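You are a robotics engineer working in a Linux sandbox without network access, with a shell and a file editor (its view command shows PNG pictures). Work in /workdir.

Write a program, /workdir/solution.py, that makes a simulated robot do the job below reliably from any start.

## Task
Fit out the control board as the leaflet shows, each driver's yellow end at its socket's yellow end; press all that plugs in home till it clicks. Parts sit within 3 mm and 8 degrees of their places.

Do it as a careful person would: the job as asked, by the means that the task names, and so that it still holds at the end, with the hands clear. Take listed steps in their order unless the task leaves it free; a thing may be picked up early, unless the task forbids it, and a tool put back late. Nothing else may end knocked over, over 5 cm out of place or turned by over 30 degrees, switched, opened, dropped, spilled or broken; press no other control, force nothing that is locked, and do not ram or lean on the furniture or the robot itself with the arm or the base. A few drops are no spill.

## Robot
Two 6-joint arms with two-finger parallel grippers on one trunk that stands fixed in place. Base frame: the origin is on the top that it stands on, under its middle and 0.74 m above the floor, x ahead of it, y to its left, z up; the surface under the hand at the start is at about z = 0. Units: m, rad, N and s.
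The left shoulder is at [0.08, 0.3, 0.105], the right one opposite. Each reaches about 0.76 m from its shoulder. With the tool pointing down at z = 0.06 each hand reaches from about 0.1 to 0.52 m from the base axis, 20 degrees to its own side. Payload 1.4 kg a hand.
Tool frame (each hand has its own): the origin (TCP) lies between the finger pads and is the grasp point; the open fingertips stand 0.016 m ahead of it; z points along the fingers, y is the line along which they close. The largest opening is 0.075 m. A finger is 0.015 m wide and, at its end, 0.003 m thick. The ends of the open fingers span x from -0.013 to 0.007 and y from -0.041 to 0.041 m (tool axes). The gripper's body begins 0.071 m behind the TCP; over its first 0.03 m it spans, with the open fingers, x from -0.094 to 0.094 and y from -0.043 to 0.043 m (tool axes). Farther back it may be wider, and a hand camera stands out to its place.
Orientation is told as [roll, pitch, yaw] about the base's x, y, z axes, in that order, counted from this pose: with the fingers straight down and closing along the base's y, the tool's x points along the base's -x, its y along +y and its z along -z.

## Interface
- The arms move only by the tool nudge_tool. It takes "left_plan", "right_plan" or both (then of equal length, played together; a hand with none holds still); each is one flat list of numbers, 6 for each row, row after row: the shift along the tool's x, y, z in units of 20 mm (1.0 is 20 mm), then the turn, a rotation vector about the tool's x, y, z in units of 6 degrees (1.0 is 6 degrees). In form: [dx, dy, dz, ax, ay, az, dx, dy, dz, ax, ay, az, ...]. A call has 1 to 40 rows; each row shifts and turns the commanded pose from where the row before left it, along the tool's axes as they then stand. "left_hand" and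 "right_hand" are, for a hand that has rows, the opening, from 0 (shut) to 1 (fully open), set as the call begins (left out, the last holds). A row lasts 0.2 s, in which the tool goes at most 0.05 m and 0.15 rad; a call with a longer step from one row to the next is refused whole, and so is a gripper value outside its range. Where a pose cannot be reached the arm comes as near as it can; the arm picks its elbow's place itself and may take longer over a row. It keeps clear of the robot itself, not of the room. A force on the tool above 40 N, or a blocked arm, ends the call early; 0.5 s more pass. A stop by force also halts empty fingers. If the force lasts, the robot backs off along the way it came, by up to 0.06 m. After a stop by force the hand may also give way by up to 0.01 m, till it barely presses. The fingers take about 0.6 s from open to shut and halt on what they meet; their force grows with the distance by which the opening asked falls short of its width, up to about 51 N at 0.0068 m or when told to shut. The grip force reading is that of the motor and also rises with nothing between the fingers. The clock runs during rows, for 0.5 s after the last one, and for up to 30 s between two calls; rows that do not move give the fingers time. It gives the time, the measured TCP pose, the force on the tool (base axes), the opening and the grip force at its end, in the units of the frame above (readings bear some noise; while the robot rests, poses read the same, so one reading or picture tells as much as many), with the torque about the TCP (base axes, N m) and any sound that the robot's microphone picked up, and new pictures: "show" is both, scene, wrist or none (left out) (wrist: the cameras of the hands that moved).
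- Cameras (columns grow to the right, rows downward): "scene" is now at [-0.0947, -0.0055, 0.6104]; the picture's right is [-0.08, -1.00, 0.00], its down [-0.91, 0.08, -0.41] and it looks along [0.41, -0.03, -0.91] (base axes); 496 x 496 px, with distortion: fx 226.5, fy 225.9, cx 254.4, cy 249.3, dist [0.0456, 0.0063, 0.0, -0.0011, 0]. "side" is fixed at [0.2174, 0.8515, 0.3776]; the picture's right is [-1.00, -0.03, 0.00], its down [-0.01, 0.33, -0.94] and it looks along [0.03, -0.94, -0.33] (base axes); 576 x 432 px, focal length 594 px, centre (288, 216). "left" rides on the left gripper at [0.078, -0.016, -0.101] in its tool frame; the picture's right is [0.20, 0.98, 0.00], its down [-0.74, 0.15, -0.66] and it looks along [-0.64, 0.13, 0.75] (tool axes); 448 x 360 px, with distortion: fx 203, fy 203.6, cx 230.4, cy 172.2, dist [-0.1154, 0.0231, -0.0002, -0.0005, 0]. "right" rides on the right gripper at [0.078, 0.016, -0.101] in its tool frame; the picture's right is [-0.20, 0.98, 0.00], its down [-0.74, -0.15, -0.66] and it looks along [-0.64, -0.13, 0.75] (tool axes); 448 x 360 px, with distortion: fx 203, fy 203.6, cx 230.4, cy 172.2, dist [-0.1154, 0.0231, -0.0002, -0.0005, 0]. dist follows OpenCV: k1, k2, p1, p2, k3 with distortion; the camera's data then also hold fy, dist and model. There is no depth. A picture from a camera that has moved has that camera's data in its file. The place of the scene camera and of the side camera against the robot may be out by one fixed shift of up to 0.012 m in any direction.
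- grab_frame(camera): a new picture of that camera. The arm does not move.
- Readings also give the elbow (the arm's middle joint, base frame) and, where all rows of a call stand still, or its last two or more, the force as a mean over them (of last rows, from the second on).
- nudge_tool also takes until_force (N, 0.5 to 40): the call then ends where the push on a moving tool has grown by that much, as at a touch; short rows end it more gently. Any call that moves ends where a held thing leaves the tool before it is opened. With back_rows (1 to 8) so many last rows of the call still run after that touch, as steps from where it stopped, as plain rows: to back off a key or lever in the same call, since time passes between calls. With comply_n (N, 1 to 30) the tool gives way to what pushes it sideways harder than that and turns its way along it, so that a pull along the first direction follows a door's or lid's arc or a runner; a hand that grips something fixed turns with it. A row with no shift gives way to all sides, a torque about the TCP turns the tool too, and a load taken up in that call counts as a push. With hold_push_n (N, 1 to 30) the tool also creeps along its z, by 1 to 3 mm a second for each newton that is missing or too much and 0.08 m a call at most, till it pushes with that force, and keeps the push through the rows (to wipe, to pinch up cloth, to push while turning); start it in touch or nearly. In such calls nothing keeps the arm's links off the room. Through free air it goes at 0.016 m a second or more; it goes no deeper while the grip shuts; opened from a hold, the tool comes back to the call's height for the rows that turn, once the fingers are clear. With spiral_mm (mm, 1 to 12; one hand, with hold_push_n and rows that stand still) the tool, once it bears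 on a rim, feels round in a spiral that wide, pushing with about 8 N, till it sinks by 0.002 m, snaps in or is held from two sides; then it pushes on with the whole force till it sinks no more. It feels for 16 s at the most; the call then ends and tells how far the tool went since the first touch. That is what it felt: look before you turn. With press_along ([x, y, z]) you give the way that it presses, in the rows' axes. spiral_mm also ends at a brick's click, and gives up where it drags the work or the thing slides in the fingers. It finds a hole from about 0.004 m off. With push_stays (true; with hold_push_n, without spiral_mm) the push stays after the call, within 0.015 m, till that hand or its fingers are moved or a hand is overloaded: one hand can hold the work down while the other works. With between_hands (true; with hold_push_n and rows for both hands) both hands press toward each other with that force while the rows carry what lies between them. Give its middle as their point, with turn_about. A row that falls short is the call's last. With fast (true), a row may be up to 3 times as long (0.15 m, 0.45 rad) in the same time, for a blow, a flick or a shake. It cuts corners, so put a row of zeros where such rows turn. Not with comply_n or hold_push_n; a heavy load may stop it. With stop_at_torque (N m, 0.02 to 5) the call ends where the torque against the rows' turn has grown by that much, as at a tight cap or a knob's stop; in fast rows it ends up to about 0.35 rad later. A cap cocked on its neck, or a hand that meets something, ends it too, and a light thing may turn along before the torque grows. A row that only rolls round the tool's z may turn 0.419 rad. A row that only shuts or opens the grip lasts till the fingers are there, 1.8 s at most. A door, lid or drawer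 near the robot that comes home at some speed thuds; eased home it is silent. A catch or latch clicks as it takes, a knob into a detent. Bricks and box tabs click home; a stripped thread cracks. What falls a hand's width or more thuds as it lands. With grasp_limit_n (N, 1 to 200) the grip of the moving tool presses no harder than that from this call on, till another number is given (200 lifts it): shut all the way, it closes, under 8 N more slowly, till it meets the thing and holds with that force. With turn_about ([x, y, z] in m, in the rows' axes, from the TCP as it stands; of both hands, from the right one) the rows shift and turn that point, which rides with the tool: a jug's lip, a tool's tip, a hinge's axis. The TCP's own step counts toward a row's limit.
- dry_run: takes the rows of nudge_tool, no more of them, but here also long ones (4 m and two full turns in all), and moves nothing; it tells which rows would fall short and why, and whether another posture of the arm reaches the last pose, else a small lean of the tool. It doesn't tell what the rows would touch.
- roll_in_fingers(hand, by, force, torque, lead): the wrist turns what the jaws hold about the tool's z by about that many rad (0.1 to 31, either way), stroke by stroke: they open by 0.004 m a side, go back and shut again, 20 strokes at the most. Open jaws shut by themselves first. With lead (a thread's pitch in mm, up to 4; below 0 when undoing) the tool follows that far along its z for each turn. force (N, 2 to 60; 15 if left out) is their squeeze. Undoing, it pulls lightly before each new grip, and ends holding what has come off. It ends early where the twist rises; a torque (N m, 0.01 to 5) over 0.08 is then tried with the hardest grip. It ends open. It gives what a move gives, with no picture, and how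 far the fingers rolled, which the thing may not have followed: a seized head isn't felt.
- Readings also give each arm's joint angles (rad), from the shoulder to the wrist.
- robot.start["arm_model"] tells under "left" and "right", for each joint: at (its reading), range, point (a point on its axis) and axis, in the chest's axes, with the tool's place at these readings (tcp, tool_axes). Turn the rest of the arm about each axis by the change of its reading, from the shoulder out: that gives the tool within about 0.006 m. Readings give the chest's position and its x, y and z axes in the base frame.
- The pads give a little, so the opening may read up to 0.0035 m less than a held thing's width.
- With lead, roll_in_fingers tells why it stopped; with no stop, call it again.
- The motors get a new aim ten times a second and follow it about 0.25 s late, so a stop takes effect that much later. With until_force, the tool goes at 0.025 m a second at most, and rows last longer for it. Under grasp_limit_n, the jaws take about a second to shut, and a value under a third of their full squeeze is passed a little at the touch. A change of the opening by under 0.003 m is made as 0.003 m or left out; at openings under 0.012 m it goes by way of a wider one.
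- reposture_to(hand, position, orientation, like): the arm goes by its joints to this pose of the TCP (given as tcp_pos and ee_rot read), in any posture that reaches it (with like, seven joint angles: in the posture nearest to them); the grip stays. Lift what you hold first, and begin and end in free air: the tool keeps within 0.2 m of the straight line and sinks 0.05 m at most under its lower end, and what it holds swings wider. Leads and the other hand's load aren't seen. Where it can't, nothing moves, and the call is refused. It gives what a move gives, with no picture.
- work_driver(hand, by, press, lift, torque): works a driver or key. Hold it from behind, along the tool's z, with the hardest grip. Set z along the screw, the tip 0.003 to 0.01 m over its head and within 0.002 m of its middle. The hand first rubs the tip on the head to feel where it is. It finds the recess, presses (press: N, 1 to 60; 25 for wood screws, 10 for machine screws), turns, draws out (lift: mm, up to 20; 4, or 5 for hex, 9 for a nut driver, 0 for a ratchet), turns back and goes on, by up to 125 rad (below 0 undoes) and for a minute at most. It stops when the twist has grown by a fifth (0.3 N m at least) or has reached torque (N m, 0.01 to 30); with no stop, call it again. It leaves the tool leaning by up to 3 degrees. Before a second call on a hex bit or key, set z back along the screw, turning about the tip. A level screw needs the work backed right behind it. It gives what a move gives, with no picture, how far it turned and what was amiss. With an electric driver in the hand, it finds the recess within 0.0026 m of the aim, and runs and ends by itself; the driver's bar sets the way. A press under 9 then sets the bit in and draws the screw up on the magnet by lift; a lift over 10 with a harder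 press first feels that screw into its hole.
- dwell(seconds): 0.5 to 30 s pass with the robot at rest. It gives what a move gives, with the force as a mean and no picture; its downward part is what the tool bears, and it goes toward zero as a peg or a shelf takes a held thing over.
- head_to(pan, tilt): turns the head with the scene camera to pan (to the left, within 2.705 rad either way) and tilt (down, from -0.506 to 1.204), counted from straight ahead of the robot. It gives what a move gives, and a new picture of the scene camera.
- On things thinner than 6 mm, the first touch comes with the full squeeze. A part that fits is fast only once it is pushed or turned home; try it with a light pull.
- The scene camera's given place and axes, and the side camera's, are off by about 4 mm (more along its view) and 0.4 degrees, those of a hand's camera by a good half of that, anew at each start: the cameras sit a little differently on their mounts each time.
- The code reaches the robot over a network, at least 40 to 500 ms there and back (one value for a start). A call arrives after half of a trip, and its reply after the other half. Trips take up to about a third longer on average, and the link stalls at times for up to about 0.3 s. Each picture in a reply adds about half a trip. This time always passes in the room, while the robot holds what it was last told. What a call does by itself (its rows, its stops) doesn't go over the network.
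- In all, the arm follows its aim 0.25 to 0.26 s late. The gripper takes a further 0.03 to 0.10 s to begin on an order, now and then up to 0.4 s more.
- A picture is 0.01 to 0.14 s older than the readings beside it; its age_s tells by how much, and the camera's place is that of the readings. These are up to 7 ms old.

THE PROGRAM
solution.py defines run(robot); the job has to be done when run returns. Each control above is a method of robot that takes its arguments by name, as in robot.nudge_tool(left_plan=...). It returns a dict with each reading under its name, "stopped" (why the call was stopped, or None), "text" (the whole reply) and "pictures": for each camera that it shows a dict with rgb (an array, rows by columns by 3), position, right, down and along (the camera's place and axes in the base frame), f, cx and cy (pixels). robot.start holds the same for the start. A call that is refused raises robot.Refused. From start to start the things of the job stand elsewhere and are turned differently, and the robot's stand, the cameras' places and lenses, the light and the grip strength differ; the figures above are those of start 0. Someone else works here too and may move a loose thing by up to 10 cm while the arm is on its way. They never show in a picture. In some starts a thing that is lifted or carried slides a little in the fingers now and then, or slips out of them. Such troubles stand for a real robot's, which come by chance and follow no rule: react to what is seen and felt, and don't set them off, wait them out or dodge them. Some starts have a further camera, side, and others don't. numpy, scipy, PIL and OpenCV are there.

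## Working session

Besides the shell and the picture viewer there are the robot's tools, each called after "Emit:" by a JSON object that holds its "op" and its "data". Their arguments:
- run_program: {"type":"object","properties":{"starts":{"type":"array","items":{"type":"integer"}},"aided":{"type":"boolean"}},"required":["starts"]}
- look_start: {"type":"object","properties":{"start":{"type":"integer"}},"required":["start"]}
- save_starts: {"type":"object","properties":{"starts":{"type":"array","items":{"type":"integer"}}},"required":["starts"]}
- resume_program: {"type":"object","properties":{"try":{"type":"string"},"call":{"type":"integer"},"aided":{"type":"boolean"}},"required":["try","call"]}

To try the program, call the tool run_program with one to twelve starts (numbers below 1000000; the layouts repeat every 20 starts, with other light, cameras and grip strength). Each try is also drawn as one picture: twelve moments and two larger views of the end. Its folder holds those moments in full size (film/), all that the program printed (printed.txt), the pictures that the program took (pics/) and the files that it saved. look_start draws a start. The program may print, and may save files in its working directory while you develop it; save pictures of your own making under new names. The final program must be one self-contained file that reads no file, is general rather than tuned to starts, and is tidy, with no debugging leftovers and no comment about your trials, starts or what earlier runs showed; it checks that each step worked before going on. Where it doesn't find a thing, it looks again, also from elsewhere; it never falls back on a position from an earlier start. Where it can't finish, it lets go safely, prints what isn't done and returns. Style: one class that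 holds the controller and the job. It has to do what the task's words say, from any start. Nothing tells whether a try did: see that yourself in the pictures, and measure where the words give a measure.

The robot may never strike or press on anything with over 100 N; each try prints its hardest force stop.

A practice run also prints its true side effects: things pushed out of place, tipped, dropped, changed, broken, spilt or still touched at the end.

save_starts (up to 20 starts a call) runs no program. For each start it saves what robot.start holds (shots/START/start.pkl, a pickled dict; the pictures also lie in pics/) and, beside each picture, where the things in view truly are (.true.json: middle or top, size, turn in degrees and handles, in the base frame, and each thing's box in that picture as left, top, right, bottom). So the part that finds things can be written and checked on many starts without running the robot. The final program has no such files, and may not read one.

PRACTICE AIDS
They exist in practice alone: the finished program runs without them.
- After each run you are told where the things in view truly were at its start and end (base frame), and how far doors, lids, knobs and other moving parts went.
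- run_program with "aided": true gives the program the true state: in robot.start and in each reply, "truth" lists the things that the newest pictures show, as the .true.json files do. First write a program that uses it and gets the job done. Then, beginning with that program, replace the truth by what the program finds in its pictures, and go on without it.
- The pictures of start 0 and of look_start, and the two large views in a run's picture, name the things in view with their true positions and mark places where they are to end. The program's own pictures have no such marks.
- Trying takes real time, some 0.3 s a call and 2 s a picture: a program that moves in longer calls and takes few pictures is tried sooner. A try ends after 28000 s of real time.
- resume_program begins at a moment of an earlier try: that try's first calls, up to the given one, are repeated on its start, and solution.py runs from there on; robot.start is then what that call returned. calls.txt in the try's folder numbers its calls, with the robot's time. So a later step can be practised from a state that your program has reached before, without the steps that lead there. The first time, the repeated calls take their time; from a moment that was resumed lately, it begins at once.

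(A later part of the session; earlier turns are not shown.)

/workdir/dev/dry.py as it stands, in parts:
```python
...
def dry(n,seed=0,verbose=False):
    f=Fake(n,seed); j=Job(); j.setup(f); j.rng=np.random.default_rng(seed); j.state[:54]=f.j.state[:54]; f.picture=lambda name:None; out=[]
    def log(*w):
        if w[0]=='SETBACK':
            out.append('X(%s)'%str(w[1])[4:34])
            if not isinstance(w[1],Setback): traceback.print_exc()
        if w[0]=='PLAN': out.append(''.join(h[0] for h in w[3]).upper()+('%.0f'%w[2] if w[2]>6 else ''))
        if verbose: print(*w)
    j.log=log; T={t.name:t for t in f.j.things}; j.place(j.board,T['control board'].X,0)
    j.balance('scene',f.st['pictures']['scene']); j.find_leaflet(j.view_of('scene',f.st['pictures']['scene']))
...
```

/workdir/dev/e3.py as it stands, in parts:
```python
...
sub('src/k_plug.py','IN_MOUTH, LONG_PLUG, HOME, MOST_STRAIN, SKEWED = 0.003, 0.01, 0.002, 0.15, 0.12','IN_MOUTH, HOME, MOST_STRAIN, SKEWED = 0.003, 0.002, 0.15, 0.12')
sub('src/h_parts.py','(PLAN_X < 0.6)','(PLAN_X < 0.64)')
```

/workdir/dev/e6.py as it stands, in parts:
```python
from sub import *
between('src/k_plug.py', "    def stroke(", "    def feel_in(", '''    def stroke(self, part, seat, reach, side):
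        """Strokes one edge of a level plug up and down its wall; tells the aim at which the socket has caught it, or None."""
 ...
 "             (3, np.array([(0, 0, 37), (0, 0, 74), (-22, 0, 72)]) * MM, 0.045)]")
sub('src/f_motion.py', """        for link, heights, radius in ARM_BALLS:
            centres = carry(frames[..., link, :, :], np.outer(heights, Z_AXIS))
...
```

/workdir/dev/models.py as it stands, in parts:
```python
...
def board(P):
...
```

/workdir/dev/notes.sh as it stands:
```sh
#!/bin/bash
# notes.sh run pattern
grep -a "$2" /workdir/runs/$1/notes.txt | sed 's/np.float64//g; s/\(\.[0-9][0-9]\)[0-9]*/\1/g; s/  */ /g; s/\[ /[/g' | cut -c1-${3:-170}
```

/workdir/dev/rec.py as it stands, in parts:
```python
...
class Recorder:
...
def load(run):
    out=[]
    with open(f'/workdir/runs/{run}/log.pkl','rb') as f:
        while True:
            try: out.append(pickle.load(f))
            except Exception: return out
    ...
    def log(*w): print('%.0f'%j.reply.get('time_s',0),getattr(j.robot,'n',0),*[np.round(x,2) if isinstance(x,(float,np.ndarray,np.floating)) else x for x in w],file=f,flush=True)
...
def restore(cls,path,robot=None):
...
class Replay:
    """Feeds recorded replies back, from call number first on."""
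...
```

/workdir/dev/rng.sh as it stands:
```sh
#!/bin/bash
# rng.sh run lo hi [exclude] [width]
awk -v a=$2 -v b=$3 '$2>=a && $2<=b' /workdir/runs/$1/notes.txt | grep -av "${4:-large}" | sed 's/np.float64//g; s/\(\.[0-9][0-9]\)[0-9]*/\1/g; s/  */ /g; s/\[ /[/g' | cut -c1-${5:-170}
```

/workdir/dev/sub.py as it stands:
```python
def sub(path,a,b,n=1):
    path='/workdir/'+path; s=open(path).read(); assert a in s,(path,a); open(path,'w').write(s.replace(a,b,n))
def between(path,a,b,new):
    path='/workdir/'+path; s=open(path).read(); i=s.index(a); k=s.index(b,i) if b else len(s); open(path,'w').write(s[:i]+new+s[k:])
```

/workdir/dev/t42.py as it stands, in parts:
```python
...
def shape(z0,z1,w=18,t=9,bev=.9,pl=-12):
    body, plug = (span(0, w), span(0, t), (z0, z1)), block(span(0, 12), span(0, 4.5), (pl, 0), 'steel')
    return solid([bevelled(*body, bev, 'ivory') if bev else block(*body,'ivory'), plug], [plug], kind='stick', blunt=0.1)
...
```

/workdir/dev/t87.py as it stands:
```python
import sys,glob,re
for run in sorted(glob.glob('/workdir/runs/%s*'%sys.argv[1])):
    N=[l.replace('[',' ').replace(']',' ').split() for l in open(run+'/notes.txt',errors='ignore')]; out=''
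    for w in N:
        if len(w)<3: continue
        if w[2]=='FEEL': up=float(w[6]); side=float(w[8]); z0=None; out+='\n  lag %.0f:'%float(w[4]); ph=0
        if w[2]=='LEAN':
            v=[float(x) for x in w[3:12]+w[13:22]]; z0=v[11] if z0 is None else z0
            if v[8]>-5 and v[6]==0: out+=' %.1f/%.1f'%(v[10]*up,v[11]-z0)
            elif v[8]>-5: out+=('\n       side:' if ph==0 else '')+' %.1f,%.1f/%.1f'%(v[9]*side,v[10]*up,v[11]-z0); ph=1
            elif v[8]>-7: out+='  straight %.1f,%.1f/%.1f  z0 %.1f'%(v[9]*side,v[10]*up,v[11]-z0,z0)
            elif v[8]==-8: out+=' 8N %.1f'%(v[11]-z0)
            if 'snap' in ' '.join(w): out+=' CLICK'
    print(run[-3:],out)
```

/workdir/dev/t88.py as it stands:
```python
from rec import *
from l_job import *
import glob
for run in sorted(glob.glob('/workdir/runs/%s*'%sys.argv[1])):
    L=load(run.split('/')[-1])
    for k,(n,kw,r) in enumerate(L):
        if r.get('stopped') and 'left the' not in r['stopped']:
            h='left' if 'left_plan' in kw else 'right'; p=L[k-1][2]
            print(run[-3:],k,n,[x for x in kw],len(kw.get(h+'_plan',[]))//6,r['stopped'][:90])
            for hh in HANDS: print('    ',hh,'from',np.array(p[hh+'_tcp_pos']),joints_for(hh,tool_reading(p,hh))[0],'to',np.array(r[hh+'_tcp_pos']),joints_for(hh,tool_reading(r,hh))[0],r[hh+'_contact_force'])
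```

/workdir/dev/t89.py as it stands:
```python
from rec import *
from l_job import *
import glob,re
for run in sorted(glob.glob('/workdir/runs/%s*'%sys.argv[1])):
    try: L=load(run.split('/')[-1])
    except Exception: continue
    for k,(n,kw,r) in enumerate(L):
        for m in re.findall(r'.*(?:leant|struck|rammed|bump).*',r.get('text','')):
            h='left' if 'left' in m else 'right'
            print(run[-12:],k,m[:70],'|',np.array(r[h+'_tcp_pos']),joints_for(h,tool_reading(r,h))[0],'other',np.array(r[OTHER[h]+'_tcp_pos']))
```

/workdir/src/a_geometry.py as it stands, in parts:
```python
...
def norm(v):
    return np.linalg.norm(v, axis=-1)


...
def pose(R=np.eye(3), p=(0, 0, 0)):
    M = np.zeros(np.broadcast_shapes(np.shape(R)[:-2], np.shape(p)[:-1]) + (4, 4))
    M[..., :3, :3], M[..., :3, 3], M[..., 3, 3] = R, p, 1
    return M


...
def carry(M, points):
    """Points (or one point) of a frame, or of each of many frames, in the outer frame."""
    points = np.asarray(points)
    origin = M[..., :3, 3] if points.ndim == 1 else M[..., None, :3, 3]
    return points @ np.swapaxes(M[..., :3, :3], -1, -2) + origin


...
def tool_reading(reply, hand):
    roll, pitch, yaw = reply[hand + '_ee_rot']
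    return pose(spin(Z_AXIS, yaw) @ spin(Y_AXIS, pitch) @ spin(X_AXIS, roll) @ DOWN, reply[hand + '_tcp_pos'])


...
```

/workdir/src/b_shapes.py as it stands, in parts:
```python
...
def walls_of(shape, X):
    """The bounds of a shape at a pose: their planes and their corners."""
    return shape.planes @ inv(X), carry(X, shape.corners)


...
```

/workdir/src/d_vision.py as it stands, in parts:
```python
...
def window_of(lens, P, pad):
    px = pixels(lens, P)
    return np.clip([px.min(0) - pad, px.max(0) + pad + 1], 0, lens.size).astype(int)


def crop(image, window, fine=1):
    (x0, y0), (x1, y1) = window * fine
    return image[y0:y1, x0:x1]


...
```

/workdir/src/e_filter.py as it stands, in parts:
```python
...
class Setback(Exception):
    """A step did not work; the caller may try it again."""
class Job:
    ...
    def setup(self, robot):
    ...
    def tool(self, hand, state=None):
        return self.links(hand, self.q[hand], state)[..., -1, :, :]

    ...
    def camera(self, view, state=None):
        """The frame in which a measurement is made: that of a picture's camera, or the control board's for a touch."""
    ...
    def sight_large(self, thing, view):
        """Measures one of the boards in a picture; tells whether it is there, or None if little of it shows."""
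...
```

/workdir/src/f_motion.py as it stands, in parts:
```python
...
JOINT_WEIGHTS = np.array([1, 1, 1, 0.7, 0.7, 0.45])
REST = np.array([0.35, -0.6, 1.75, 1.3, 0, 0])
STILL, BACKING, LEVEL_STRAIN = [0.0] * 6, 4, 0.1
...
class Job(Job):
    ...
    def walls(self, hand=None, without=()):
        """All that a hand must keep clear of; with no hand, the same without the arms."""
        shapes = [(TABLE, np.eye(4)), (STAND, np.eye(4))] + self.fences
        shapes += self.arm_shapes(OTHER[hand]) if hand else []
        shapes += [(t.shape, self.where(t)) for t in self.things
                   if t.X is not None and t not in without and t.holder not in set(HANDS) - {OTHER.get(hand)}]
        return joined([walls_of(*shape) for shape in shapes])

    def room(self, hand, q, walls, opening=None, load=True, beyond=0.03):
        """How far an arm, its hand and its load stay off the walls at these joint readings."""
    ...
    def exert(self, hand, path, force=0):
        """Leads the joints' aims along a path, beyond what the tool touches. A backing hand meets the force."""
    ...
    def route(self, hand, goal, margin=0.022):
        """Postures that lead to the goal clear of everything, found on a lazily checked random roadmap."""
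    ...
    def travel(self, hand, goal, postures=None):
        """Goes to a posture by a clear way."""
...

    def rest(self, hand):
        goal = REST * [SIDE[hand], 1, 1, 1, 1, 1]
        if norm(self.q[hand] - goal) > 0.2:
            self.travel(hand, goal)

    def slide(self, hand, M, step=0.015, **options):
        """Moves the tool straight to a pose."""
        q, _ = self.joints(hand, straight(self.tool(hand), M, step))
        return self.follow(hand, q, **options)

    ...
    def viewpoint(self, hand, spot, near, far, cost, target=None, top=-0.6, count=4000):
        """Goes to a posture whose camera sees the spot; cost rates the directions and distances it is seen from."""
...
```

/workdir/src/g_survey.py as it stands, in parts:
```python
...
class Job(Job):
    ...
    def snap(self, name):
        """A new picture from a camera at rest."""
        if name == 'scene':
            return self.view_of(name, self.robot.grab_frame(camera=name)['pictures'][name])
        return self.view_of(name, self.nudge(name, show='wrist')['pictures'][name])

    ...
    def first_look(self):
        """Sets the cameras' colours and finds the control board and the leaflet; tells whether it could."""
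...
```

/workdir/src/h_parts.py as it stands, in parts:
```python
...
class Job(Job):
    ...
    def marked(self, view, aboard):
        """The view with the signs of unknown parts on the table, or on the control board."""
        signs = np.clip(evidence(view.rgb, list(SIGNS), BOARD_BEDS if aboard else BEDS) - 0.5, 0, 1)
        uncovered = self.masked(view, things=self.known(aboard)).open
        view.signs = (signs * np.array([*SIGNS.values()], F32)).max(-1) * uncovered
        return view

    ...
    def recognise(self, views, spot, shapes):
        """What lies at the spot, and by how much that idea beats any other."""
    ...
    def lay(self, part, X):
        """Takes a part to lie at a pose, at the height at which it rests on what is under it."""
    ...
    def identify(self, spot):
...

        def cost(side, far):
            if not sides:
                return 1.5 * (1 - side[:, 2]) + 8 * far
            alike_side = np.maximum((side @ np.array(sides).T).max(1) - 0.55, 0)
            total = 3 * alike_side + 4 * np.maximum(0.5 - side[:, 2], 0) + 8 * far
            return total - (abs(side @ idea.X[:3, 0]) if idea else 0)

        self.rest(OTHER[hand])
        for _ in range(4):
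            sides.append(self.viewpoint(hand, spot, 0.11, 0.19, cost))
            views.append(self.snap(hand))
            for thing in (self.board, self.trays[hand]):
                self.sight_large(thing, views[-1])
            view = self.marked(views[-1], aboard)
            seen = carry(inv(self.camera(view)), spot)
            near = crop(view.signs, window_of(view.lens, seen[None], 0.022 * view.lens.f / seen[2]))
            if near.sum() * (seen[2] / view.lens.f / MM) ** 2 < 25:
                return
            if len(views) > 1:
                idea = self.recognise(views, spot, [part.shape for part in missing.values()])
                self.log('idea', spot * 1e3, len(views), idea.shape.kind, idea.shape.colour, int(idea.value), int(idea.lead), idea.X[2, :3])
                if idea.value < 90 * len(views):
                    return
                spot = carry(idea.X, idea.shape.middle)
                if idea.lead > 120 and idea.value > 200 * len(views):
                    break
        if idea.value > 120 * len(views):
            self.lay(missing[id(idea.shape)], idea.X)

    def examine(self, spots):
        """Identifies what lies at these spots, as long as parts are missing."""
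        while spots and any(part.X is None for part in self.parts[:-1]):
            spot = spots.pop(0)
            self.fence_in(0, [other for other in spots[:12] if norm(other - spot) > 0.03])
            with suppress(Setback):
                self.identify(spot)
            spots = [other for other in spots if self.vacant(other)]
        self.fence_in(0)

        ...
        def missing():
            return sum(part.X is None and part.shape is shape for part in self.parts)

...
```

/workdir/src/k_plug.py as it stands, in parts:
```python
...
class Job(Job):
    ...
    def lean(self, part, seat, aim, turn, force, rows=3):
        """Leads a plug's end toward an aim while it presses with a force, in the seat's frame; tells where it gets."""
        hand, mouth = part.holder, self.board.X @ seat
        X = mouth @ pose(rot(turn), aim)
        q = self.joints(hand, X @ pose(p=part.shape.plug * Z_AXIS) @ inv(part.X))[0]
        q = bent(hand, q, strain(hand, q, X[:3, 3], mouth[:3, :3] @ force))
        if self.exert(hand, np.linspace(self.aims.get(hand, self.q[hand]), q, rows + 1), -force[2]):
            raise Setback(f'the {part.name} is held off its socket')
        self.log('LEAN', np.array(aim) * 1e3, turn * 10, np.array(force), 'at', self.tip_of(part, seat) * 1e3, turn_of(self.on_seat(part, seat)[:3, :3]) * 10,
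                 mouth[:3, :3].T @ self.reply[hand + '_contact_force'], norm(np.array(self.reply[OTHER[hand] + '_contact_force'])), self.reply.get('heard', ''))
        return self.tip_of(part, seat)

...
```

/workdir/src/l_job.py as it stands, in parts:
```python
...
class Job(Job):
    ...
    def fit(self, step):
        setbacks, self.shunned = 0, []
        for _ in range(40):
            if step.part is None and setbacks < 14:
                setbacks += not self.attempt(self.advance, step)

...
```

```bash
cd /workdir/dev; cat > t91.py <<'EOF'
from rec import *
L=load('027_start126')
for n in list(range(993,1005))+list(range(1163,1171)):
    name,kw,r=L[n]
    print(n,name,{k:(len(v)//6 if k.endswith('plan') else v) for k,v in kw.items()},'|',r.get('stopped'),'|',r.get('heard'),'| R',np.array(r.get('right_tcp_pos',0))*1e3,np.array(r.get('right_contact_force',0)),r.get('right_gripper_width'),'L',np.array(r.get('left_contact_force',0)))
print(L[995][2]['text'][:900]); print(L[1164][2]['text'][:900])
EOF
python3 t91.py | cut -c1-330; cd ..; grep -al "arm was blocked" runs/02[3-7]*/notes.txt; python3 dev/t88.py 027 | cut -c1-220
```

```text
993 nudge_tool {'right_plan': 5, 'left_plan': 5} | None | None | R [345.7 -34.3  32.1] [ 1.6 -1.8 -0.6] 0.0169 L [-0.1  2.5  0.1]
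994 nudge_tool {'right_plan': 6, 'left_plan': 6} | None | None | R [347.2 -32.7  29.1] [-1.8 -5.8  0.2] 0.0169 L [-1.6  3.3 -0.2]
995 nudge_tool {'right_plan': 6, 'left_plan': 6} | stopped in row 6 (right hand): the arm was blocked; the commanded pose is now the measured one | snap | R [347.8 -32.5  28.3] [0.1 0.9 1.3] 0.0169 L [ 0.3  0.3 -0.6]
996 nudge_tool {'right_plan': 1, 'left_plan': 1} | None | None | R [347.8 -32.2  28.4] [-0.7  1.7 -0.6] 0.0169 L [4.  5.1 0.8]
997 nudge_tool {'right_plan': 3} | None | None | R [346.1 -39.4  25.2] [ 3.8  5.7 -0.2] 0.0169 L [ 1.   2.9 -0.4]
998 nudge_tool {'left_plan': 1} | None | None | R [346.  -39.6  24.8] [0.8 4.3 0.6] 0.0169 L [1.  1.  0.3]
999 nudge_tool {'left_plan': 2} | None | None | R [346.  -39.6  24.9] [ 2.4  3.9 -0.4] 0.0169 L [ 0.2 -1.  -0.7]
1000 grab_frame {'camera': 'scene'} | None | None | R 0.0 0 None L 0
1001 nudge_tool {'left_plan': 16} | None | None | R [346.  -39.7  24.9] [3.4 3.5 0.8] 0.0169 L [ 0.4 -0.1  0.7]
1002 nudge_tool {'right_plan': 10} | None | pop | R [275.9   7.2  99.3] [ 2.8 -5.  -4. ] 0.0172 L [-0.5 -0.5  0.5]
1003 nudge_tool {'right_plan': 3} | None | None | R [265.   57.  178.8] [ 2.9 -5.4 -7.1] 0.0172 L [0.2 0.4 0.3]
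1004 grab_frame {'camera': 'scene'} | None | None | R 0.0 0 None L 0
1163 nudge_tool {'right_plan': 6, 'left_plan': 6} | None | None | R [231.2   8.4  34. ] [-3.1 -4.3 -0.5] 0.0169 L [3.5 4.5 0.2]
1164 nudge_tool {'right_plan': 6, 'left_plan': 6} | stopped in row 6 (right hand): the arm was blocked; the commanded pose is now the measured one | snap | R [230.9   9.6  33.1] [ 0.6  1.  -0.4] 0.0169 L [-0.6 -0.2 -0.3]
1165 nudge_tool {'right_plan': 1, 'left_plan': 1} | None | None | R [231.2   9.6  33.2] [0.7 0.  0.2] 0.0169 L [ 5.2  5.7 -0.6]
1166 nudge_tool {'right_plan': 2} | None | None | R [225.2   4.8  30.4] [ 2.3  6.3 -3.5] 0.0169 L [ 3.   3.6 -0.7]
1167 nudge_tool {'left_plan': 1} | None | None | R [224.9   4.5  30.2] [ 2.9  4.1 -3.6] 0.0169 L [-1.2  1.6 -0.3]
1168 nudge_tool {'left_plan': 3} | None | None | R [224.9   4.5  30.2] [ 2.5  3.3 -4.2] 0.0169 L [-0.6 -1.7 -1.3]
1169 grab_frame {'camera': 'scene'} | None | None | R 0.0 0 None L 0
1170 nudge_tool {'left_plan': 14} | None | None | R [224.8   4.4  30.3] [ 3.   4.1 -4.1] 0.0169 L [-0.1  0.2 -0.6]
time_s: 1544.9
left_tcp_pos: [0.4152, 0.1731, 0.0328]
left_ee_rot: [0.099, 0.569, 1.754]
left_contact_force: [0.3, 0.3, -0.6]
left_wrist_torque: [0.03, -0.05, -0.01]
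left_gripper_width: 0.0
left_gripper_force: 44.4
left_joint angles: [0.0, 0.422, 0.0, 1.899, 0.82, 0.995, 1.724]
left_elbow: [0.188, 0.3, 0.346]
right_tcp_pos: [0.3478, -0.0325, 0.0283]
right_ee_rot: [-0.038, -0.276, 1.306]
right_contact_force: [0.1, 0.9, 1.3]
right_wrist_torque: [-0.06, 0.01, 0.0]
right_gripper_width: 0.0169
right_gripper_force: 58.4
right_joint angles: [0.759, 0.419, 0.0, 1.693, 0.773, 1.461, -0.527]
right_elbow: [0.152, -0.2119, 0.3461]
left joints allow a turn about the tool's z of: [4.014, -0.175]
right joints allow a turn about the tool's z of: [2.618, -1.571]
chest position: [-0.0001, -0.0001, 0.1048]
chest axes: [[1.0, 0.0, 0.0], [0.0, 1.0, 0.0], [0.0, 0.0, 1.0]]
head pan, tilt: [0.208, 1.025]
heard:
time_s: 1829.3
left_tcp_pos: [0.3468, 0.1937, 0.0284]
left_ee_rot: [0.106, 0.529, 1.395]
left_contact_force: [-0.6, -0.2, -0.3]
left_wrist_torque: [0.06, -0.07, -0.02]
left_gripper_width: 0.0
left_gripper_force: 44.4
left_joint angles: [-0.031, 0.408, 0.0, 1.929, 1.042, 1.082, 1.276]
left_elbow: [0.1851, 0.3042, 0.3471]
right_tcp_pos: [0.2309, 0.0096, 0.0331]
right_ee_rot: [-0.04, -0.303, 1.011]
right_contact_force: [0.6, 1.0, -0.4]
right_wrist_torque: [-0.05, 0.01, 0.02]
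right_gripper_width: 0.0169
right_gripper_force: 58.1
right_joint angles: [1.086, 0.255, 0.0, 1.899, 0.686, 1.634, 0.072]
right_elbow: [0.0999, -0.2231, 0.3602]
left joints allow a turn about the tool's z of: [3.491, -0.698]
right joints allow a turn about the tool's z of: [2.094, -2.269]
chest position: [-0.0001, -0.0001, 0.1048]
chest axes: [[1.0, 0.0, 0.0], [0.0, 1.0, 0.0], [0.0, 0.0, 1.0]]
head pan, tilt: [0.208, 1.
runs/025_start83/notes.txt
runs/025_start91/notes.txt
runs/025_start97/notes.txt
runs/026_start117/notes.txt
runs/027_start126/notes.txt
126 995 nudge_tool ['right_plan', 'left_plan'] 6 stopped in row 6 (right hand): the arm was blocked; the commanded pose is now the measured
     left from [0.41 0.17 0.04] [-0.    0.42  1.66  1.07  0.61 -1.72] to [0.42 0.17 0.03] [ 0.    0.42  1.66  1.06  0.58 -1.72] [0.3, 0.3, -0.6]
     right from [ 0.35 -0.03  0.03] [ 0.76  0.41  1.46  1.01 -0.11 -0.53] to [ 0.35 -0.03  0.03] [ 0.76  0.42  1.45  1.01 -0.11 -0.53] [0.1, 0.9, 1.3]
126 1164 nudge_tool ['right_plan', 'left_plan'] 6 stopped in row 6 (right hand): the arm was blocked; the commanded pose is now the measured
     left from [0.34 0.19 0.03] [ 0.03  0.41  1.69  1.31  0.51 -1.27] to [0.35 0.19 0.03] [ 0.03  0.41  1.69  1.28  0.49 -1.28] [-0.6, -0.2, -0.3]
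     right from [0.23 0.01 0.03] [1.09 0.25 1.67 0.92 0.07 0.08] to [0.23 0.01 0.03] [1.09 0.26 1.66 0.93 0.06 0.07] [0.6, 1.0, -0.4]
```

```bash
cd /workdir/dev; python3 t89.py '027' | cut -c1-200; python3 - <<'EOF'
from rec import *
import glob,collections
for d in sorted(glob.glob('/workdir/runs/027_*')):
    L=load(d.split('/')[-1]); 
    print(d[-3:],[(n,r['heard']) for n,(a,k,r) in enumerate(L) if r.get('heard') and r['heard']!='snap'],'snaps',sum(r.get('heard')=='snap' for a,k,r in L))
EOF
for s in 137 127 123; do echo == $s; ./notes.sh 027_start$s 'STEP\|SETBACK\|STOPPED\|PLAN\|hold\|FEEL\|END' 140 | sed -n '/STEP memory/,$p'; done
```

```text
121 [] snaps 11
122 [] snaps 11
123 [] snaps 11
126 [(1002, 'pop'), (1171, 'pop')] snaps 13
127 [] snaps 11
128 [] snaps 11
129 [] snaps 11
132 [] snaps 11
133 [] snaps 11
134 [] snaps 11
136 [] snaps 11
137 [] snaps 11
== 137
1464 965 STEP memory stick
1464 965 PLAN memory stick 2.57 ['right', 'left'] [0.18 1.38]
1486 983 PLAN memory stick 2.54 ['right', 'left'] [0.18 1.36]
1526 1010 PLAN memory stick 1.4 ['left'] [1.4]
1542 1020 hold right 0.6 [0.1 0.09 0.04]
1561 1036 FEEL lag 13.25 up -1.0 side -1
1588 1056 END memory stick True True [-0.28 -0.91 2.5 83.67 0.85 -16.42]
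1590 1057 STEP fan bridge
1590 1057 PLAN fan bridge 0.6 ['right'] [0.6]
1590 1057 SETBACK the left hand finds no clear way
1594 1060 PLAN fan bridge 0.6 ['right'] [0.6]
1594 1060 SETBACK the left hand finds no clear way
1598 1063 PLAN fan bridge 0.6 ['right'] [0.6]
1598 1063 SETBACK the left hand finds no clear way
1601 1066 PLAN fan bridge 0.6 ['right'] [0.6]
1601 1066 SETBACK the left hand finds no clear way
1604 1069 PLAN fan bridge 0.6 ['right'] [0.6]
1632 1090 PLAN fan bridge 0.51 ['right'] [0.51]
1668 1111 END fan bridge False True [-0.09 1.72 0.66 32.91 -1.24 -0.84]
== 127
1777 1008 STEP memory stick
1777 1008 PLAN memory stick 3.03 ['right', 'left'] [0.18 1.84]
1808 1029 PLAN memory stick 3.07 ['right', 'left'] [0.18 1.89]
1854 1056 PLAN memory stick 1.86 ['left'] [1.86]
1878 1067 hold right 0.37 [0.09 0.1 0.04]
1905 1085 FEEL lag 15.46 up -1.0 side -1
1933 1105 FEEL lag 14.43 up -1.0 side 1
1956 1122 FEEL lag 14.42 up -1.0 side 1
1976 1136 SETBACK the stick does not go in
1980 1140 PLAN memory stick 4.82 ['left', 'right', 'left'] [0.2 0.11 2.5 ]
2033 1168 PLAN memory stick 3.56 ['right', 'left'] [0.11 2.45]
2078 1193 PLAN memory stick 2.7 ['left'] [2.7]
2094 1200 hold right 0.29 [0.09 0.1 0.03]
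2120 1217 FEEL lag 14.77 up 1.0 side -1
2155 1238 END memory stick True True [0.07 0.52 2.12 -78.25 -12.35 -10.11]
2156 1239 STEP fan bridge
2156 1239 PLAN fan bridge 0.79 ['right'] [0.79]
2186 1257 SETBACK the right hand is held off the bridge
2187 1259 PLAN fan bridge 2.94 ['right'] [2.94]
2214 1279 PLAN fan bridge 1.91 ['right'] [1.91]
2256 1302 END fan bridge False True [-0.53 0.43 -0.01 13.63 -4.97 1.35]
== 123
2384 1308 STEP memory stick
2384 1308 PLAN memory stick 5.81 ['right', 'left', 'right'] [0.25 0.2 3.24]
2421 1327 PLAN memory stick 3.17 ['right'] [3.17]
2444 1338 hold left inf 
2444 1338 SETBACK the left hand cannot back the control board
2447 1340 PLAN memory stick 5.54 ['right', 'left', 'right'] [0.18 0.2 3.04]
2506 1368 PLAN memory stick 4.24 ['left', 'right'] [0.2 3.04]
2551 1392 PLAN memory stick 3.06 ['right'] [3.06]
2575 1399 hold left 0.61 [0.09 0.09 0.04]
2604 1418 FEEL lag 18.44 up 1.0 side -1
2642 1440 END memory stick True True [-0.15 0.96 1.23 -86.4 -4.06 8.59]
2643 1441 STEP fan bridge
2643 1441 PLAN fan bridge 4.19 ['right', 'left'] [1.05 1.34]
2676 1459 SETBACK the right hand is held off the bridge
2677 1461 PLAN fan bridge 4.69 ['right', 'left'] [1.5 1.41]
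2715 1481 PLAN fan bridge 3.77 ['right', 'left'] [0.55 1.41]
2769 1506 PLAN fan bridge 1.4 ['left'] [1.4]
2813 1529 END fan bridge False True [-0.67 -0.52 0.18 -10.93 -2.67 -0.4 ]
```

```bash
cd /workdir/dev; python3 t87.py 027 2>&1 | cut -c1-230
```

```text
121 
  lag 12: -0.7/0.0 -0.7/-0.1 -0.5/0.1 1.4/-0.8 1.9/-0.5 2.2/-0.7
       side: -4.1,2.0/-0.7 -3.2,1.2/-0.6 -1.7,1.8/-0.8 1.1,1.8/-1.2  straight 0.5,1.9/-5.3  z0 -2.5 8N -7.4 CLICK
122 
  lag 14: -2.0/0.0 -1.7/-0.2 -1.4/-0.3 0.2/-3.0
       side: -0.8,-0.0/-4.0 1.6,0.4/-3.8 1.8,0.7/-3.1 2.5,0.2/-4.0  straight 2.0,-0.9/-5.8  z0 -0.8 8N -8.7 CLICK
123 
  lag 18: 3.9/0.0 6.2/-0.1 11.2/-0.1 10.4/0.2 9.2/0.2 7.5/0.1 4.1/-0.0 2.6/-3.4
       side: 0.6,2.5/-2.7 0.8,2.8/-2.7 0.7,2.4/-2.7 0.8,2.4/-2.8  straight 0.8,3.8/-4.6  z0 -1.5 8N -6.1 CLICK
126 
  lag 12: 0.8/0.0 3.3/-1.2 3.4/-1.2 3.7/-1.1 3.9/-1.0 4.0/-0.7 4.1/0.5
       side: -1.0,3.6/0.2 0.5,3.6/0.1 2.2,3.7/-0.5 2.6,3.7/-0.7  straight 1.6,3.8/-3.2  z0 -0.8 8N -5.2
  lag 11: 1.4/0.0 3.9/0.1 5.8/-1.0 5.8/-1.0 5.9/-1.0 6.5/-1.1 6.8/-0.8
       side: -1.2,6.1/-0.5 -0.7,6.0/-0.4 -0.3,6.0/-0.6 2.0,6.0/-0.7  straight 1.4,5.9/-3.3  z0 -3.5 8N -6.4
  lag 10: 1.1/0.0 2.1/0.2 4.1/-0.0 4.9/-0.1 6.4/-0.9 6.6/-0.9 6.6/-0.9 7.2/-0.8
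       side: -1.9,6.2/-0.7 -1.7,6.5/-0.8 -1.1,6.4/-0.8 -0.8,6.3/-0.8  straight -0.1,6.5/-1.0  z0 -3.4 8N -1.9
  lag 10: 1.6/0.0 4.3/-1.0 4.5/-1.0 4.5/-1.0 4.9/-1.0 4.6/-0.9 4.7/-0.6
       side: -2.3,4.3/-0.5 -1.8,4.4/-0.6 0.1,4.9/-0.9 1.7,4.5/-1.1  straight 1.5,4.4/-3.6  z0 -4.3 8N -6.5 CLICK
127 
  lag 15: 2.2/0.0 2.6/0.6 8.5/1.1 8.6/0.9 6.5/0.9 2.1/-0.2 2.0/-0.2 1.9/-0.0 0.7/-0.3 -3.2/-0.5 1.1/0.5 5.3/0.7 8.6/0.7
  lag 14: 4.5/0.0 10.3/0.2 10.4/0.2 10.0/0.1 9.5/-0.1 8.7/-0.2 8.4/-0.4 13.2/0.1
  lag 14: 3.9/0.0 8.4/0.2 10.7/0.1 10.6/-0.0 10.2/-0.1 9.1/-0.2 8.9/-0.2 8.6/-0.2 17.2/-2.7
  lag 15: 4.8/0.0 9.3/0.2 9.2/0.2 8.2/-0.1 4.5/0.0 2.4/-2.0 2.1/-3.2
       side: -0.9,2.3/-3.3 -0.4,2.4/-3.1 -0.5,2.5/-3.1 0.0,2.6/-2.9  straight -1.2,2.9/-1.3  z0 -0.8 8N -2.9 CLICK
128 
  lag 11: 0.9/0.0 2.0/-0.3 4.2/-0.2 5.7/-1.3 5.9/-1.1 5.9/-1.1 6.1/-1.1
       side: -2.3,6.4/-1.4 -1.9,5.9/-1.4 0.5,6.0/-1.8 0.9,5.7/-1.9  straight 0.9,5.5/-4.8  z0 -3.0 8N -6.8 CLICK
129 
  lag 10: -3.7/0.0 -3.7/0.1 -3.0/-0.0 -2.1/0.3 -1.0/0.2 1.2/-1.0 2.1/-1.0 1.8/-1.1
       side: 0.1,1.2/-1.1 1.6,1.2/-2.4 2.0,0.8/-2.2 2.0,1.2/-2.0  straight 0.7,1.2/-4.9  z0 -2.1 8N -7.0 CLICK
132 
  lag 13: -1.3/0.0 -1.9/-0.4 -0.9/-0.4 0.8/-1.9 1.2/-1.9 1.3/-2.2
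       side: -0.0,0.8/-2.3 1.0,0.3/-3.2 1.4,0.8/-3.1 1.9,0.5/-3.2  straight 1.0,0.6/-5.5  z0 -2.0 8N -8.4 CLICK
133 
  lag 12: 2.1/0.0 2.5/0.2 2.8/0.5 8.8/1.3 8.3/1.3 5.7/1.4 3.3/1.2 1.9/0.1 1.5/0.1 1.3/0.1 0.4/0.2 1.4/0.1 2.0/1.8 7.0/2.2
  lag 12: 0.9/0.0 1.4/-0.1 1.6/-0.6 1.9/-0.2 1.8/0.9 2.2/2.5
       side: -0.8,1.9/2.5 -0.6,1.7/2.6 -0.6,1.6/2.5 0.5,1.4/2.8  straight -0.7,1.4/-1.9  z0 -1.6 8N -3.8 CLICK
134 
  lag 11: 1.2/0.0 1.5/0.1 1.5/0.1 1.8/0.1 1.9/0.3 2.4/0.7
       side: -1.1,2.2/1.2 0.1,1.6/0.3 0.4,1.6/0.4 0.5,1.8/0.3  straight 0.1,1.7/-2.9  z0 -3.0 8N -5.1 CLICK
136 
  lag 11: 1.1/0.0 2.7/-1.0 2.9/-1.2 3.0/-1.2 4.1/-1.2 4.8/-1.1 6.6/-1.2 7.8/-1.2
       side: 0.5,7.7/-1.3 1.4,7.4/-1.2 1.8,7.1/-0.9 1.9,7.2/-0.9  straight 1.0,7.0/-3.5  z0 -0.9 8N -5.5 CLICK
137 
  lag 13: 1.0/0.0 1.0/0.1 2.8/0.0 5.2/-1.1 5.2/-1.1 5.7/-1.3 6.0/-1.2
       side: -1.7,5.4/-0.8 -1.6,5.7/-0.8 1.0,5.6/-1.3 1.1,5.4/-1.2  straight 0.6,4.8/-5.1  z0 -1.4 8N -7.1 CLICK
```

```bash
cd /workdir/dev; cat > t92.py <<'EOF'
from rec import *
from l_job import *
j=restore(Job,'/workdir/runs/027_start137/job_1057.pkl'); j.log=lambda *a:None
for h in HANDS:
    print(h,j.q[h],j.tool(h)[:3,3],'room all',j.room(h,j.q[h],j.walls(h)),'no arms',j.room(h,j.q[h],j.walls(None)), 'stand',j.room(h,j.q[h],walls_of(STAND,np.eye(4))),'board',j.room(h,j.q[h],walls_of(j.board.shape,j.board.X)))
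    goal=REST*[SIDE[h],1,1,1,1,1]
    print([j.route(h,goal) is not None for _ in range(6)])
j.q['right']=REST*[-1,1,1,1,1,1]
print([j.route('left',REST) is not None for _ in range(6)])
EOF
python3 t92.py; grep -ah "no clear way" ../runs/02[3-7]*/notes.txt | wc -l;  grep -ac "no clear way" ../runs/02[3-7]*/notes.txt | grep -v ':0'; grep -ac "no place to meet" ../runs/02[3-7]*/notes.txt | grep -v ':0'
```

```text
left [-1.34  0.6   1.07  1.49 -0.03  1.77] [ 0.2  -0.11  0.06] room all 0.006723720580339432 no arms 0.006723720580339432 stand 0.006723720580339432 board 0.01973208785057068
[False, False, False, False, False, False]
right [ 0.32  0.28  1.53  0.99 -0.3   0.9 ] [ 0.4  -0.11  0.07] room all 0.006056244373321533 no arms 0.010565251111984253 stand 0.029999997466802597 board 0.010565251111984253
[True, True, True, True, True, True]
[True, True, True, True, True, True]
16
../runs/023_start50/notes.txt:1
../runs/023_start53/notes.txt:3
../runs/024_start72/notes.txt:1
../runs/025_start83/notes.txt:2
../runs/025_start85/notes.txt:1
../runs/025_start92/notes.txt:1
../runs/026_start102/notes.txt:2
../runs/027_start133/notes.txt:1
../runs/027_start137/notes.txt:4
../runs/023_start47/notes.txt:1
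../runs/023_start49/notes.txt:1
../runs/023_start56/notes.txt:1
../runs/025_start95/notes.txt:1
../runs/027_start123/notes.txt:1
../runs/027_start127/notes.txt:1
../runs/027_start132/notes.txt:1
```

```bash
cd /workdir/dev; ./notes.sh 027_start133 'STEP\|SETBACK\|PLAN\|idea\|END' 140 | sed -n '1,200p' | grep -a -B14 -A22 "not found"
```

```text
879 477 PLAN Z1 driver 0.9 ['left'] [0.9]
906 496 END Z1 driver True True [-0.12 -0.99 -0.37 5.66 9.6 5.63]
906 496 STEP Z2 driver
906 496 PLAN Z2 driver 3.12 ['left', 'right'] [0.59 1.53]
931 516 PLAN Z2 driver 3.07 ['left', 'right'] [0.54 1.53]
973 542 PLAN Z2 driver 1.54 ['right'] [1.54]
1026 576 END Z2 driver True True [0.24 -0.47 -1.27 2.88 2.42 3.88]
1026 576 STEP extruder driver
1026 576 PLAN extruder driver 2.68 ['left', 'right'] [0.4 1.15]
1053 596 PLAN extruder driver 2.67 ['left', 'right'] [0.38 1.15]
1095 623 PLAN extruder driver 1.1 ['right'] [1.1]
1124 643 END extruder driver True True [-0.18 0.66 -0.67 -2.38 1.32 4.95]
1124 643 STEP 10 A fuse
1219 687 idea [528. -280. 5.] 2 fuse scarlet 146 145 [-1. 0.04 0.03]
1219 687 SETBACK the scarlet fuse is not found
1288 716 idea [531. 446. 15.] 2 relay orange 3948 364 [0.95 -0.25 -0.2 ]
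1305 721 idea [327. -100. 15.] 2 fuse scarlet 1224 697 [1. -0. 0.07]
1320 725 idea [462. -253. 5.] 2 fuse blue 1034 422 [1. 0.01 0.05]
1333 729 idea [315. -52. 5.] 2 fuse green 1155 635 [1. 0.01 0.04]
1351 734 idea [462. 305. 40.] 2 radio purple 915 721 [0. -0. 1.]
1384 745 idea [351. -295. 25.] 2 stick ivory 2592 784 [-0. -1. 0.]
1384 745 PLAN 10 A fuse 5.25 ['right', 'left'] [1.85 1.31]
1409 764 PLAN 10 A fuse 4.46 ['right', 'left'] [1. 1.31]
1449 791 PLAN 10 A fuse 1.32 ['left'] [1.32]
1486 822 END 10 A fuse True True [0.74 0.59 -1.63 5.29 9.08 3.21]
1486 822 STEP 15 A fuse
1486 822 PLAN 15 A fuse 8.92 ['right', 'left'] [4.7 1.27]
1511 843 PLAN 15 A fuse 5.8 ['right', 'left'] [1.56 1.27]
1551 869 PLAN 15 A fuse 1.23 ['left'] [1.23]
1600 912 END 15 A fuse True True [0.53 0.79 -0.58 4.81 2.32 -0.85]
1600 912 STEP 30 A fuse
1600 912 PLAN 30 A fuse 5.3 ['right', 'left'] [1.94 1.27]
1632 933 PLAN 30 A fuse 4.37 ['right', 'left'] [1. 1.27]
1673 960 PLAN 30 A fuse 1.27 ['left'] [1.27]
1701 979 END 30 A fuse True True [0.37 -0.61 -0.3 -20.99 -16.02 -6.3 ]
1701 979 STEP relay
1701 979 PLAN relay 3.28 ['left', 'right', 'left'] [0.6 0.16 0.46]
```

```bash
cd /workdir/dev; ./notes.sh 027_start133 'STEP\|SETBACK\|idea\|bridge \[' 140 | head -32; ./rng.sh 027_start133 644 712 'xxx' 150 | grep -av "control board\|parts board" | head -20
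```

```text
0 0 STEP X driver
53 25 bridge [22204, 14754, 7147, 19048, 16993] [0.51 -0.23 0.01] [-0.01 0.02 1. ]
70 29 idea [534. 443. 25.] 2 relay orange 4311 606 [-0.95 0.23 -0.21]
97 38 idea [459. -250. 15.] 2 fuse blue 1018 307 [-1. 0.01 0.05]
111 42 idea [315. -55. 5.] 2 fuse green 1256 579 [-1. -0. 0.05]
128 47 idea [429. 380. 15.] 2 driver blue 1180 435 [1. 0. -0.06]
141 51 idea [381. 323. 25.] 2 driver blue 1280 499 [1. 0. -0.04]
156 55 idea [459. 302. 40.] 2 radio purple 975 964 [-0. 0. 1.]
170 59 idea [480. 344. 5.] 2 driver blue 1123 386 [1. -0.02 -0.02]
189 66 idea [354. -298. 15.] 2 stick ivory 2433 1040 [0.01 1. 0.01]
205 71 idea [258. 362. 5.] 2 driver blue 919 30 [-0. 0.02 -1. ]
214 73 idea [255.8 363.46 12.34] 3 driver blue 1374 205 [-0. 0.02 -1. ]
229 77 idea [378. 476. 5.] 2 driver red 1011 259 [0.01 0. -1. ]
274 94 idea [516. -295. 15.] 2 fuse scarlet 121 121 [-0.99 -0.1 -0.11]
338 136 SETBACK the right hand is held off the driver
413 186 SETBACK the right hand is held off the driver
522 261 STEP Y driver
586 301 SETBACK the right hand is held off the driver
622 325 SETBACK the right hand is held off the driver
780 428 STEP Z1 driver
794 433 idea [342.71 -26.11 14.35] 2 driver blue 1106 324 [0. 0.01 -1. ]
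806 437 idea [246.22 -2.25 11.24] 2 driver blue 1150 722 [1. -0.01 -0.04]
906 496 STEP Z2 driver
1026 576 STEP extruder driver
1124 643 STEP 10 A fuse
1219 687 idea [528. -280. 5.] 2 fuse scarlet 146 145 [-1. 0.04 0.03]
1219 687 SETBACK the scarlet fuse is not found
1270 712 bridge [9122, 8318, 4367, 7520, 8716] [0.51 -0.23 0.01] [0. -0.02 1. ]
1288 716 idea [531. 446. 15.] 2 relay orange 3948 364 [0.95 -0.25 -0.2 ]
1305 721 idea [327. -100. 15.] 2 fuse scarlet 1224 697 [1. -0. 0.07]
1320 725 idea [462. -253. 5.] 2 fuse blue 1034 422 [1. 0.01 0.05]
1333 729 idea [315. -52. 5.] 2 fuse green 1155 635 [1. 0.01 0.04]
1219 687 idea [528. -280. 5.] 2 fuse scarlet 146 145 [-1. 0.04 0.03]
1219 687 SETBACK the scarlet fuse is not found
1270 712 bridge [9122, 8318, 4367, 7520, 8716] [0.51 -0.23 0.01] [0. -0.02 1. ]
```

```bash
cd /workdir/dev; cat > t93.py <<'EOF'
from rec import *
sys.path.insert(0,'/workdir/runs/027_start133/src')
from l_job import *
cv2.setNumThreads(1)
r=Replay('027_start133'); j=Job(); j.setup(r); j.log=lambda *w:print(r.n,*w) if w[0] in('idea','SETBACK') else None
ident=j.identify; marked=j.marked; on=[None]; k=[0]
def identify(spot):
    print('identify',r.n,spot*1e3); on[0]=spot
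    try: ident(spot)
    except Setback as e: print('   setback',e); raise
    finally: on[0]=None
    if r.n>40: raise Replay.End
def mk(view,aboard):
    v=marked(view,aboard)
    if on[0] is not None:
        seen=carry(inv(j.camera(v)),on[0]); w=window_of(v.lens,seen[None],.022*v.lens.f/seen[2]); print('   area',crop(v.signs,w).sum()*(seen[2]/v.lens.f/MM)**2)
        im=np.clip(v.rgb,0,255).astype(np.uint8).copy(); cv2.rectangle(im,tuple(map(int,w[0])),tuple(map(int,w[1])),(0,255,0)); s=np.dstack([v.signs*255,v.open*100,0*v.open]).astype(np.uint8)
        cv2.imwrite('/workdir/v/id_%d.png'%r.n,np.hstack([im,s])[...,::-1])
    return v
j.identify,j.marked=identify,mk
try: j.first_look(); j.fit(j.steps[0])
except Replay.End as e: print('end',e)
EOF
python3 t93.py
```

```text
identify 25 [534. 443.  25.]
   area 780.8905478987213
   area 954.6649597071515
29 idea [534. 443.  25.] 2 relay orange 4311 606 [-0.95  0.23 -0.21]
identify 29 [ 327. -103.   15.]
   area 217.8546588517252
   area 10.236745892975327
identify 34 [ 459. -250.   15.]
   area 213.6843620227667
   area 155.1875557212967
38 idea [ 459. -250.   15.] 2 fuse blue 1018 307 [-1.    0.01  0.05]
identify 38 [315. -55.   5.]
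   area 219.29654521354885
   area 173.48917413673644
42 idea [315. -55.   5.] 2 fuse green 1256 579 [-1.   -0.    0.05]
end 
```

```bash
cd /workdir/v; ls id_*; python3 -c "
import cv2,numpy as np,glob
f=sorted(glob.glob('id_3[0-4].png')); print(f); cv2.imwrite('a.png',np.vstack([cv2.imread(x) for x in f]))"
```

```text
id_27.png
id_29.png
id_32.png
id_34.png
id_36.png
id_38.png
id_40.png
id_42.png
['id_32.png', 'id_34.png']
```

View /workdir/v/a.png

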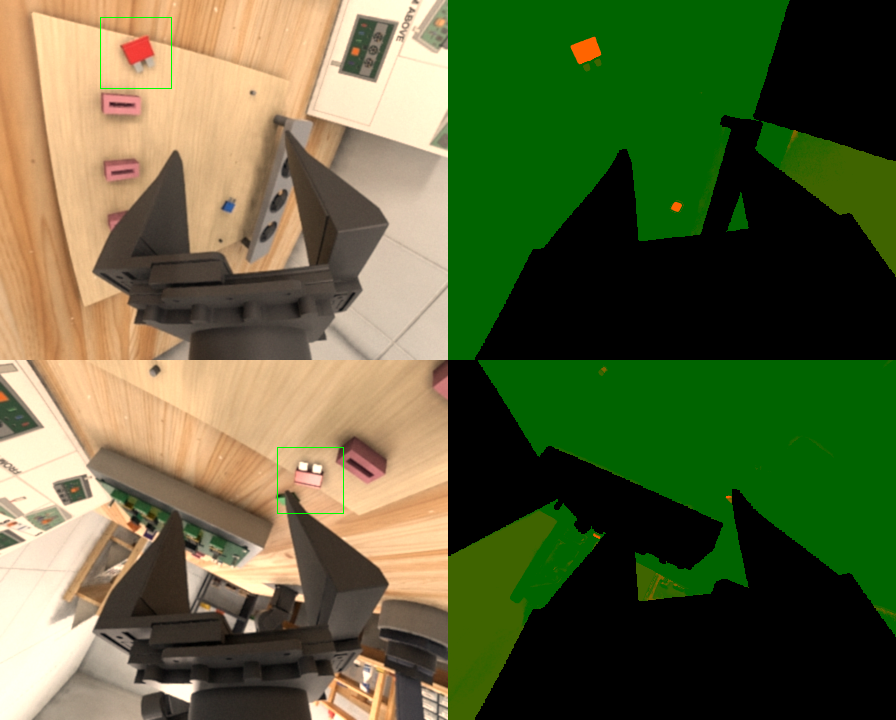

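```bash
cd /workdir/dev; cat > e8.py <<'EOF'
from sub import *
between('src/h_parts.py',"        self.rest(OTHER[hand])\n        for _ in range(4):","    def examine(",'''        self.rest(OTHER[hand])
        while len(views) < 4 and len(sides) < len(views) + 2:
            sides.append(self.viewpoint(hand, spot, 0.11, 0.19, cost))
            view = self.snap(hand)
            for thing in (self.board, self.trays[hand]):
                self.sight_large(thing, view)
            seen = carry(inv(self.camera(self.marked(view, aboard))), spot)
            near = crop(view.signs, window_of(view.lens, seen[None], 0.022 * view.lens.f / seen[2]))
            if near.sum() * (seen[2] / view.lens.f / MM) ** 2 < 25:  # Nothing is there, or glare washes it out.
                continue
            views.append(view)
            if len(views) > 1:
                idea = self.recognise(views, spot, [part.shape for part in missing.values()])
                self.log('idea', spot * 1e3, len(views), idea.shape.kind, idea.shape.colour, int(idea.value), int(idea.lead), idea.X[2, :3])
                if idea.value < 90 * len(views):
                    return
                spot = carry(idea.X, idea.shape.middle)
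                if idea.lead > 120 and idea.value > 200 * len(views):
                    break
        if idea and idea.value > 120 * len(views):
            self.lay(missing[id(idea.shape)], idea.X)

''')
between('src/f_motion.py',"    def rest(","    def slide(",'''    def rest(self, hand):
        """Takes a hand to its resting posture; if its way is barred, the other hand goes to rest first."""
        if norm(self.q[hand] - REST[hand]) > 0.2:
            postures = self.route(hand, REST[hand])
            if postures is None:
                self.travel(OTHER[hand], REST[OTHER[hand]])
            self.travel(hand, REST[hand], postures)

''')
sub('src/f_motion.py',"REST = np.array([0.35, -0.6, 1.75, 1.3, 0, 0])","REST = {hand: np.array([0.35 * SIDE[hand], -0.6, 1.75, 1.3, 0, 0]) for hand in HANDS}")
sub('src/k_plug.py',"""        if self.exert(hand, np.linspace(self.aims.get(hand, self.q[hand]), q, rows + 1), -force[2]):
            raise Setback(f'the {part.name} is held off its socket')
""","""        self.exert(hand, np.linspace(self.aims.get(hand, self.q[hand]), q, rows + 1), -force[2])
""")
EOF
python3 e8.py; grep -n "REST" ../src/*.py *.py | grep -v "^t[0-9]\|^e[0-9]"; cat > t94.py <<'EOF'
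from rec import *
from l_job import *
import glob
# commanded minus measured in two-handed leaning calls
for run in ['027_start126','026_start117','027_start127','027_start123','027_start133']:
    L=load(run); cmd={h:tool_reading(L[0][2],h) for h in HANDS}; out=[]
    for n,(name,kw,r) in enumerate(L):
        if name!='nudge_tool': continue
        for h in HANDS:
            for row in np.reshape(kw.get(h+'_plan',[]),(-1,6)): cmd[h]=cmd[h]@pose(rot(row[3:]*np.radians(6)),row[:3]*.02)
        if 'left_plan' in kw and 'right_plan' in kw:
            d=[gap(cmd[h],tool_reading(r,h),tool_reading(r,h)[:3,3]) for h in HANDS]
            if max(norm(x[:3]) for x in d)>.06 or r['stopped']: out.append('%d L%.0f/%.2f R%.0f/%.2f%s'%(n,norm(d[0][:3])*1e3,norm(d[0][3:]),norm(d[1][:3])*1e3,norm(d[1][3:]),' STOP' if r['stopped'] else ''))
        if r['stopped']: cmd={h:tool_reading(r,h) for h in HANDS}
    print(run,' | '.join(out))
EOF
python3 t94.py
```

```text
../src/f_motion.py:4:REST = {hand: np.array([0.35 * SIDE[hand], -0.6, 1.75, 1.3, 0, 0]) for hand in HANDS}
../src/f_motion.py:132:        if norm(self.q[hand] - REST[hand]) > 0.2:
../src/f_motion.py:133:            postures = self.route(hand, REST[hand])
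../src/f_motion.py:135:                self.travel(OTHER[hand], REST[OTHER[hand]])
../src/f_motion.py:136:            self.travel(hand, REST[hand], postures)
mont.py:17:        k,_=render(lens,w,t.shape,C@j.where(t),j.others(v,t)); k=cv2.resize(k,im.shape[1::-1],interpolation=cv2.INTER_NEAREST)
027_start126 995 L41/0.16 R89/0.34 STOP | 1164 L38/0.16 R93/0.35 STOP | 1277 L25/0.11 R87/0.33 | 1278 L36/0.16 R94/0.35 | 1279 L42/0.19 R95/0.35 | 1280 L42/0.19 R94/0.36 | 1281 L46/0.20 R95/0.35 | 1282 L46/0.20 R94/0.36 | 1283 L49/0.22 R95/0.36 | 1284 L49/0.22 R94/0.36 | 1285 L49/0.22 R94/0.35 | 1307 L25/0.11 R87/0.32 | 1308 L35/0.15 R92/0.34
026_start117 332 L68/0.24 R57/0.23 | 333 L84/0.30 R76/0.31 | 334 L92/0.34 R88/0.37 | 335 L99/0.35 R88/0.37 | 336 L102/0.38 R94/0.39 | 337 L102/0.37 R94/0.39 | 338 L101/0.37 R96/0.40 | 339 L102/0.36 R96/0.40 | 340 L104/0.38 R96/0.40 | 376 L68/0.23 R58/0.23 | 377 L86/0.30 R76/0.31 | 378 L95/0.34 R88/0.36 | 379 L99/0.35 R88/0.36 | 380 L103/0.38 R94/0.39 | 381 L103/0.37 R94/0.39 | 382 L103/0.39 R96/0.40 | 383 L100/0.35 R96/0.40 | 384 L103/0.38 R96/0.40 | 445 L64/0.23 R57/0.23 | 446 L80/0.28 R74/0.30 | 447 L85/0.34 R85/0.35 | 448 L92/0.32 R85/0.35
027_start127 
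027_start123 1433 L76/0.28 R45/0.18 | 1434 L96/0.37 R57/0.22 | 1435 L108/0.42 R56/0.24 | 1436 L108/0.42 R70/0.27
027_start133 
```

```bash
cd /workdir; ls shots | tr '\n' ' '; cd dev; sed -i 's/f=Fake(n,seed); j=Job(); j.setup(f);/f=Fake(n,seed); j=Job.__new__(Job); getattr(j,"setup",j.__init__)(f);/' dry.py; python3 build.py; (BUILT=/workdir/built.py timeout 500 python3 dry.py 6 & timeout 500 python3 dry.py 17; wait)
```

```text
0 1 10 11 12 13 14 15 16 17 18 19 2 3 4 5 6 7 8 9 2513 lines; 0 over 120
17 undone [] sim 818 cpu 78 |X LR LR R |Y LR LR R |Z1 LR LR R |Z2 LRL LRL RL X(left hand has missed the drive) RL X(left hand has missed the drive) RL6 X(left hand has missed the drive) RL7 X(left hand has missed the drive) RL RL L |extr LR LR R |10 RL RL L |15 RL RL L |30 RL RL L |rela LR LR R |radi L L |memo RL RL L |fan R R
```

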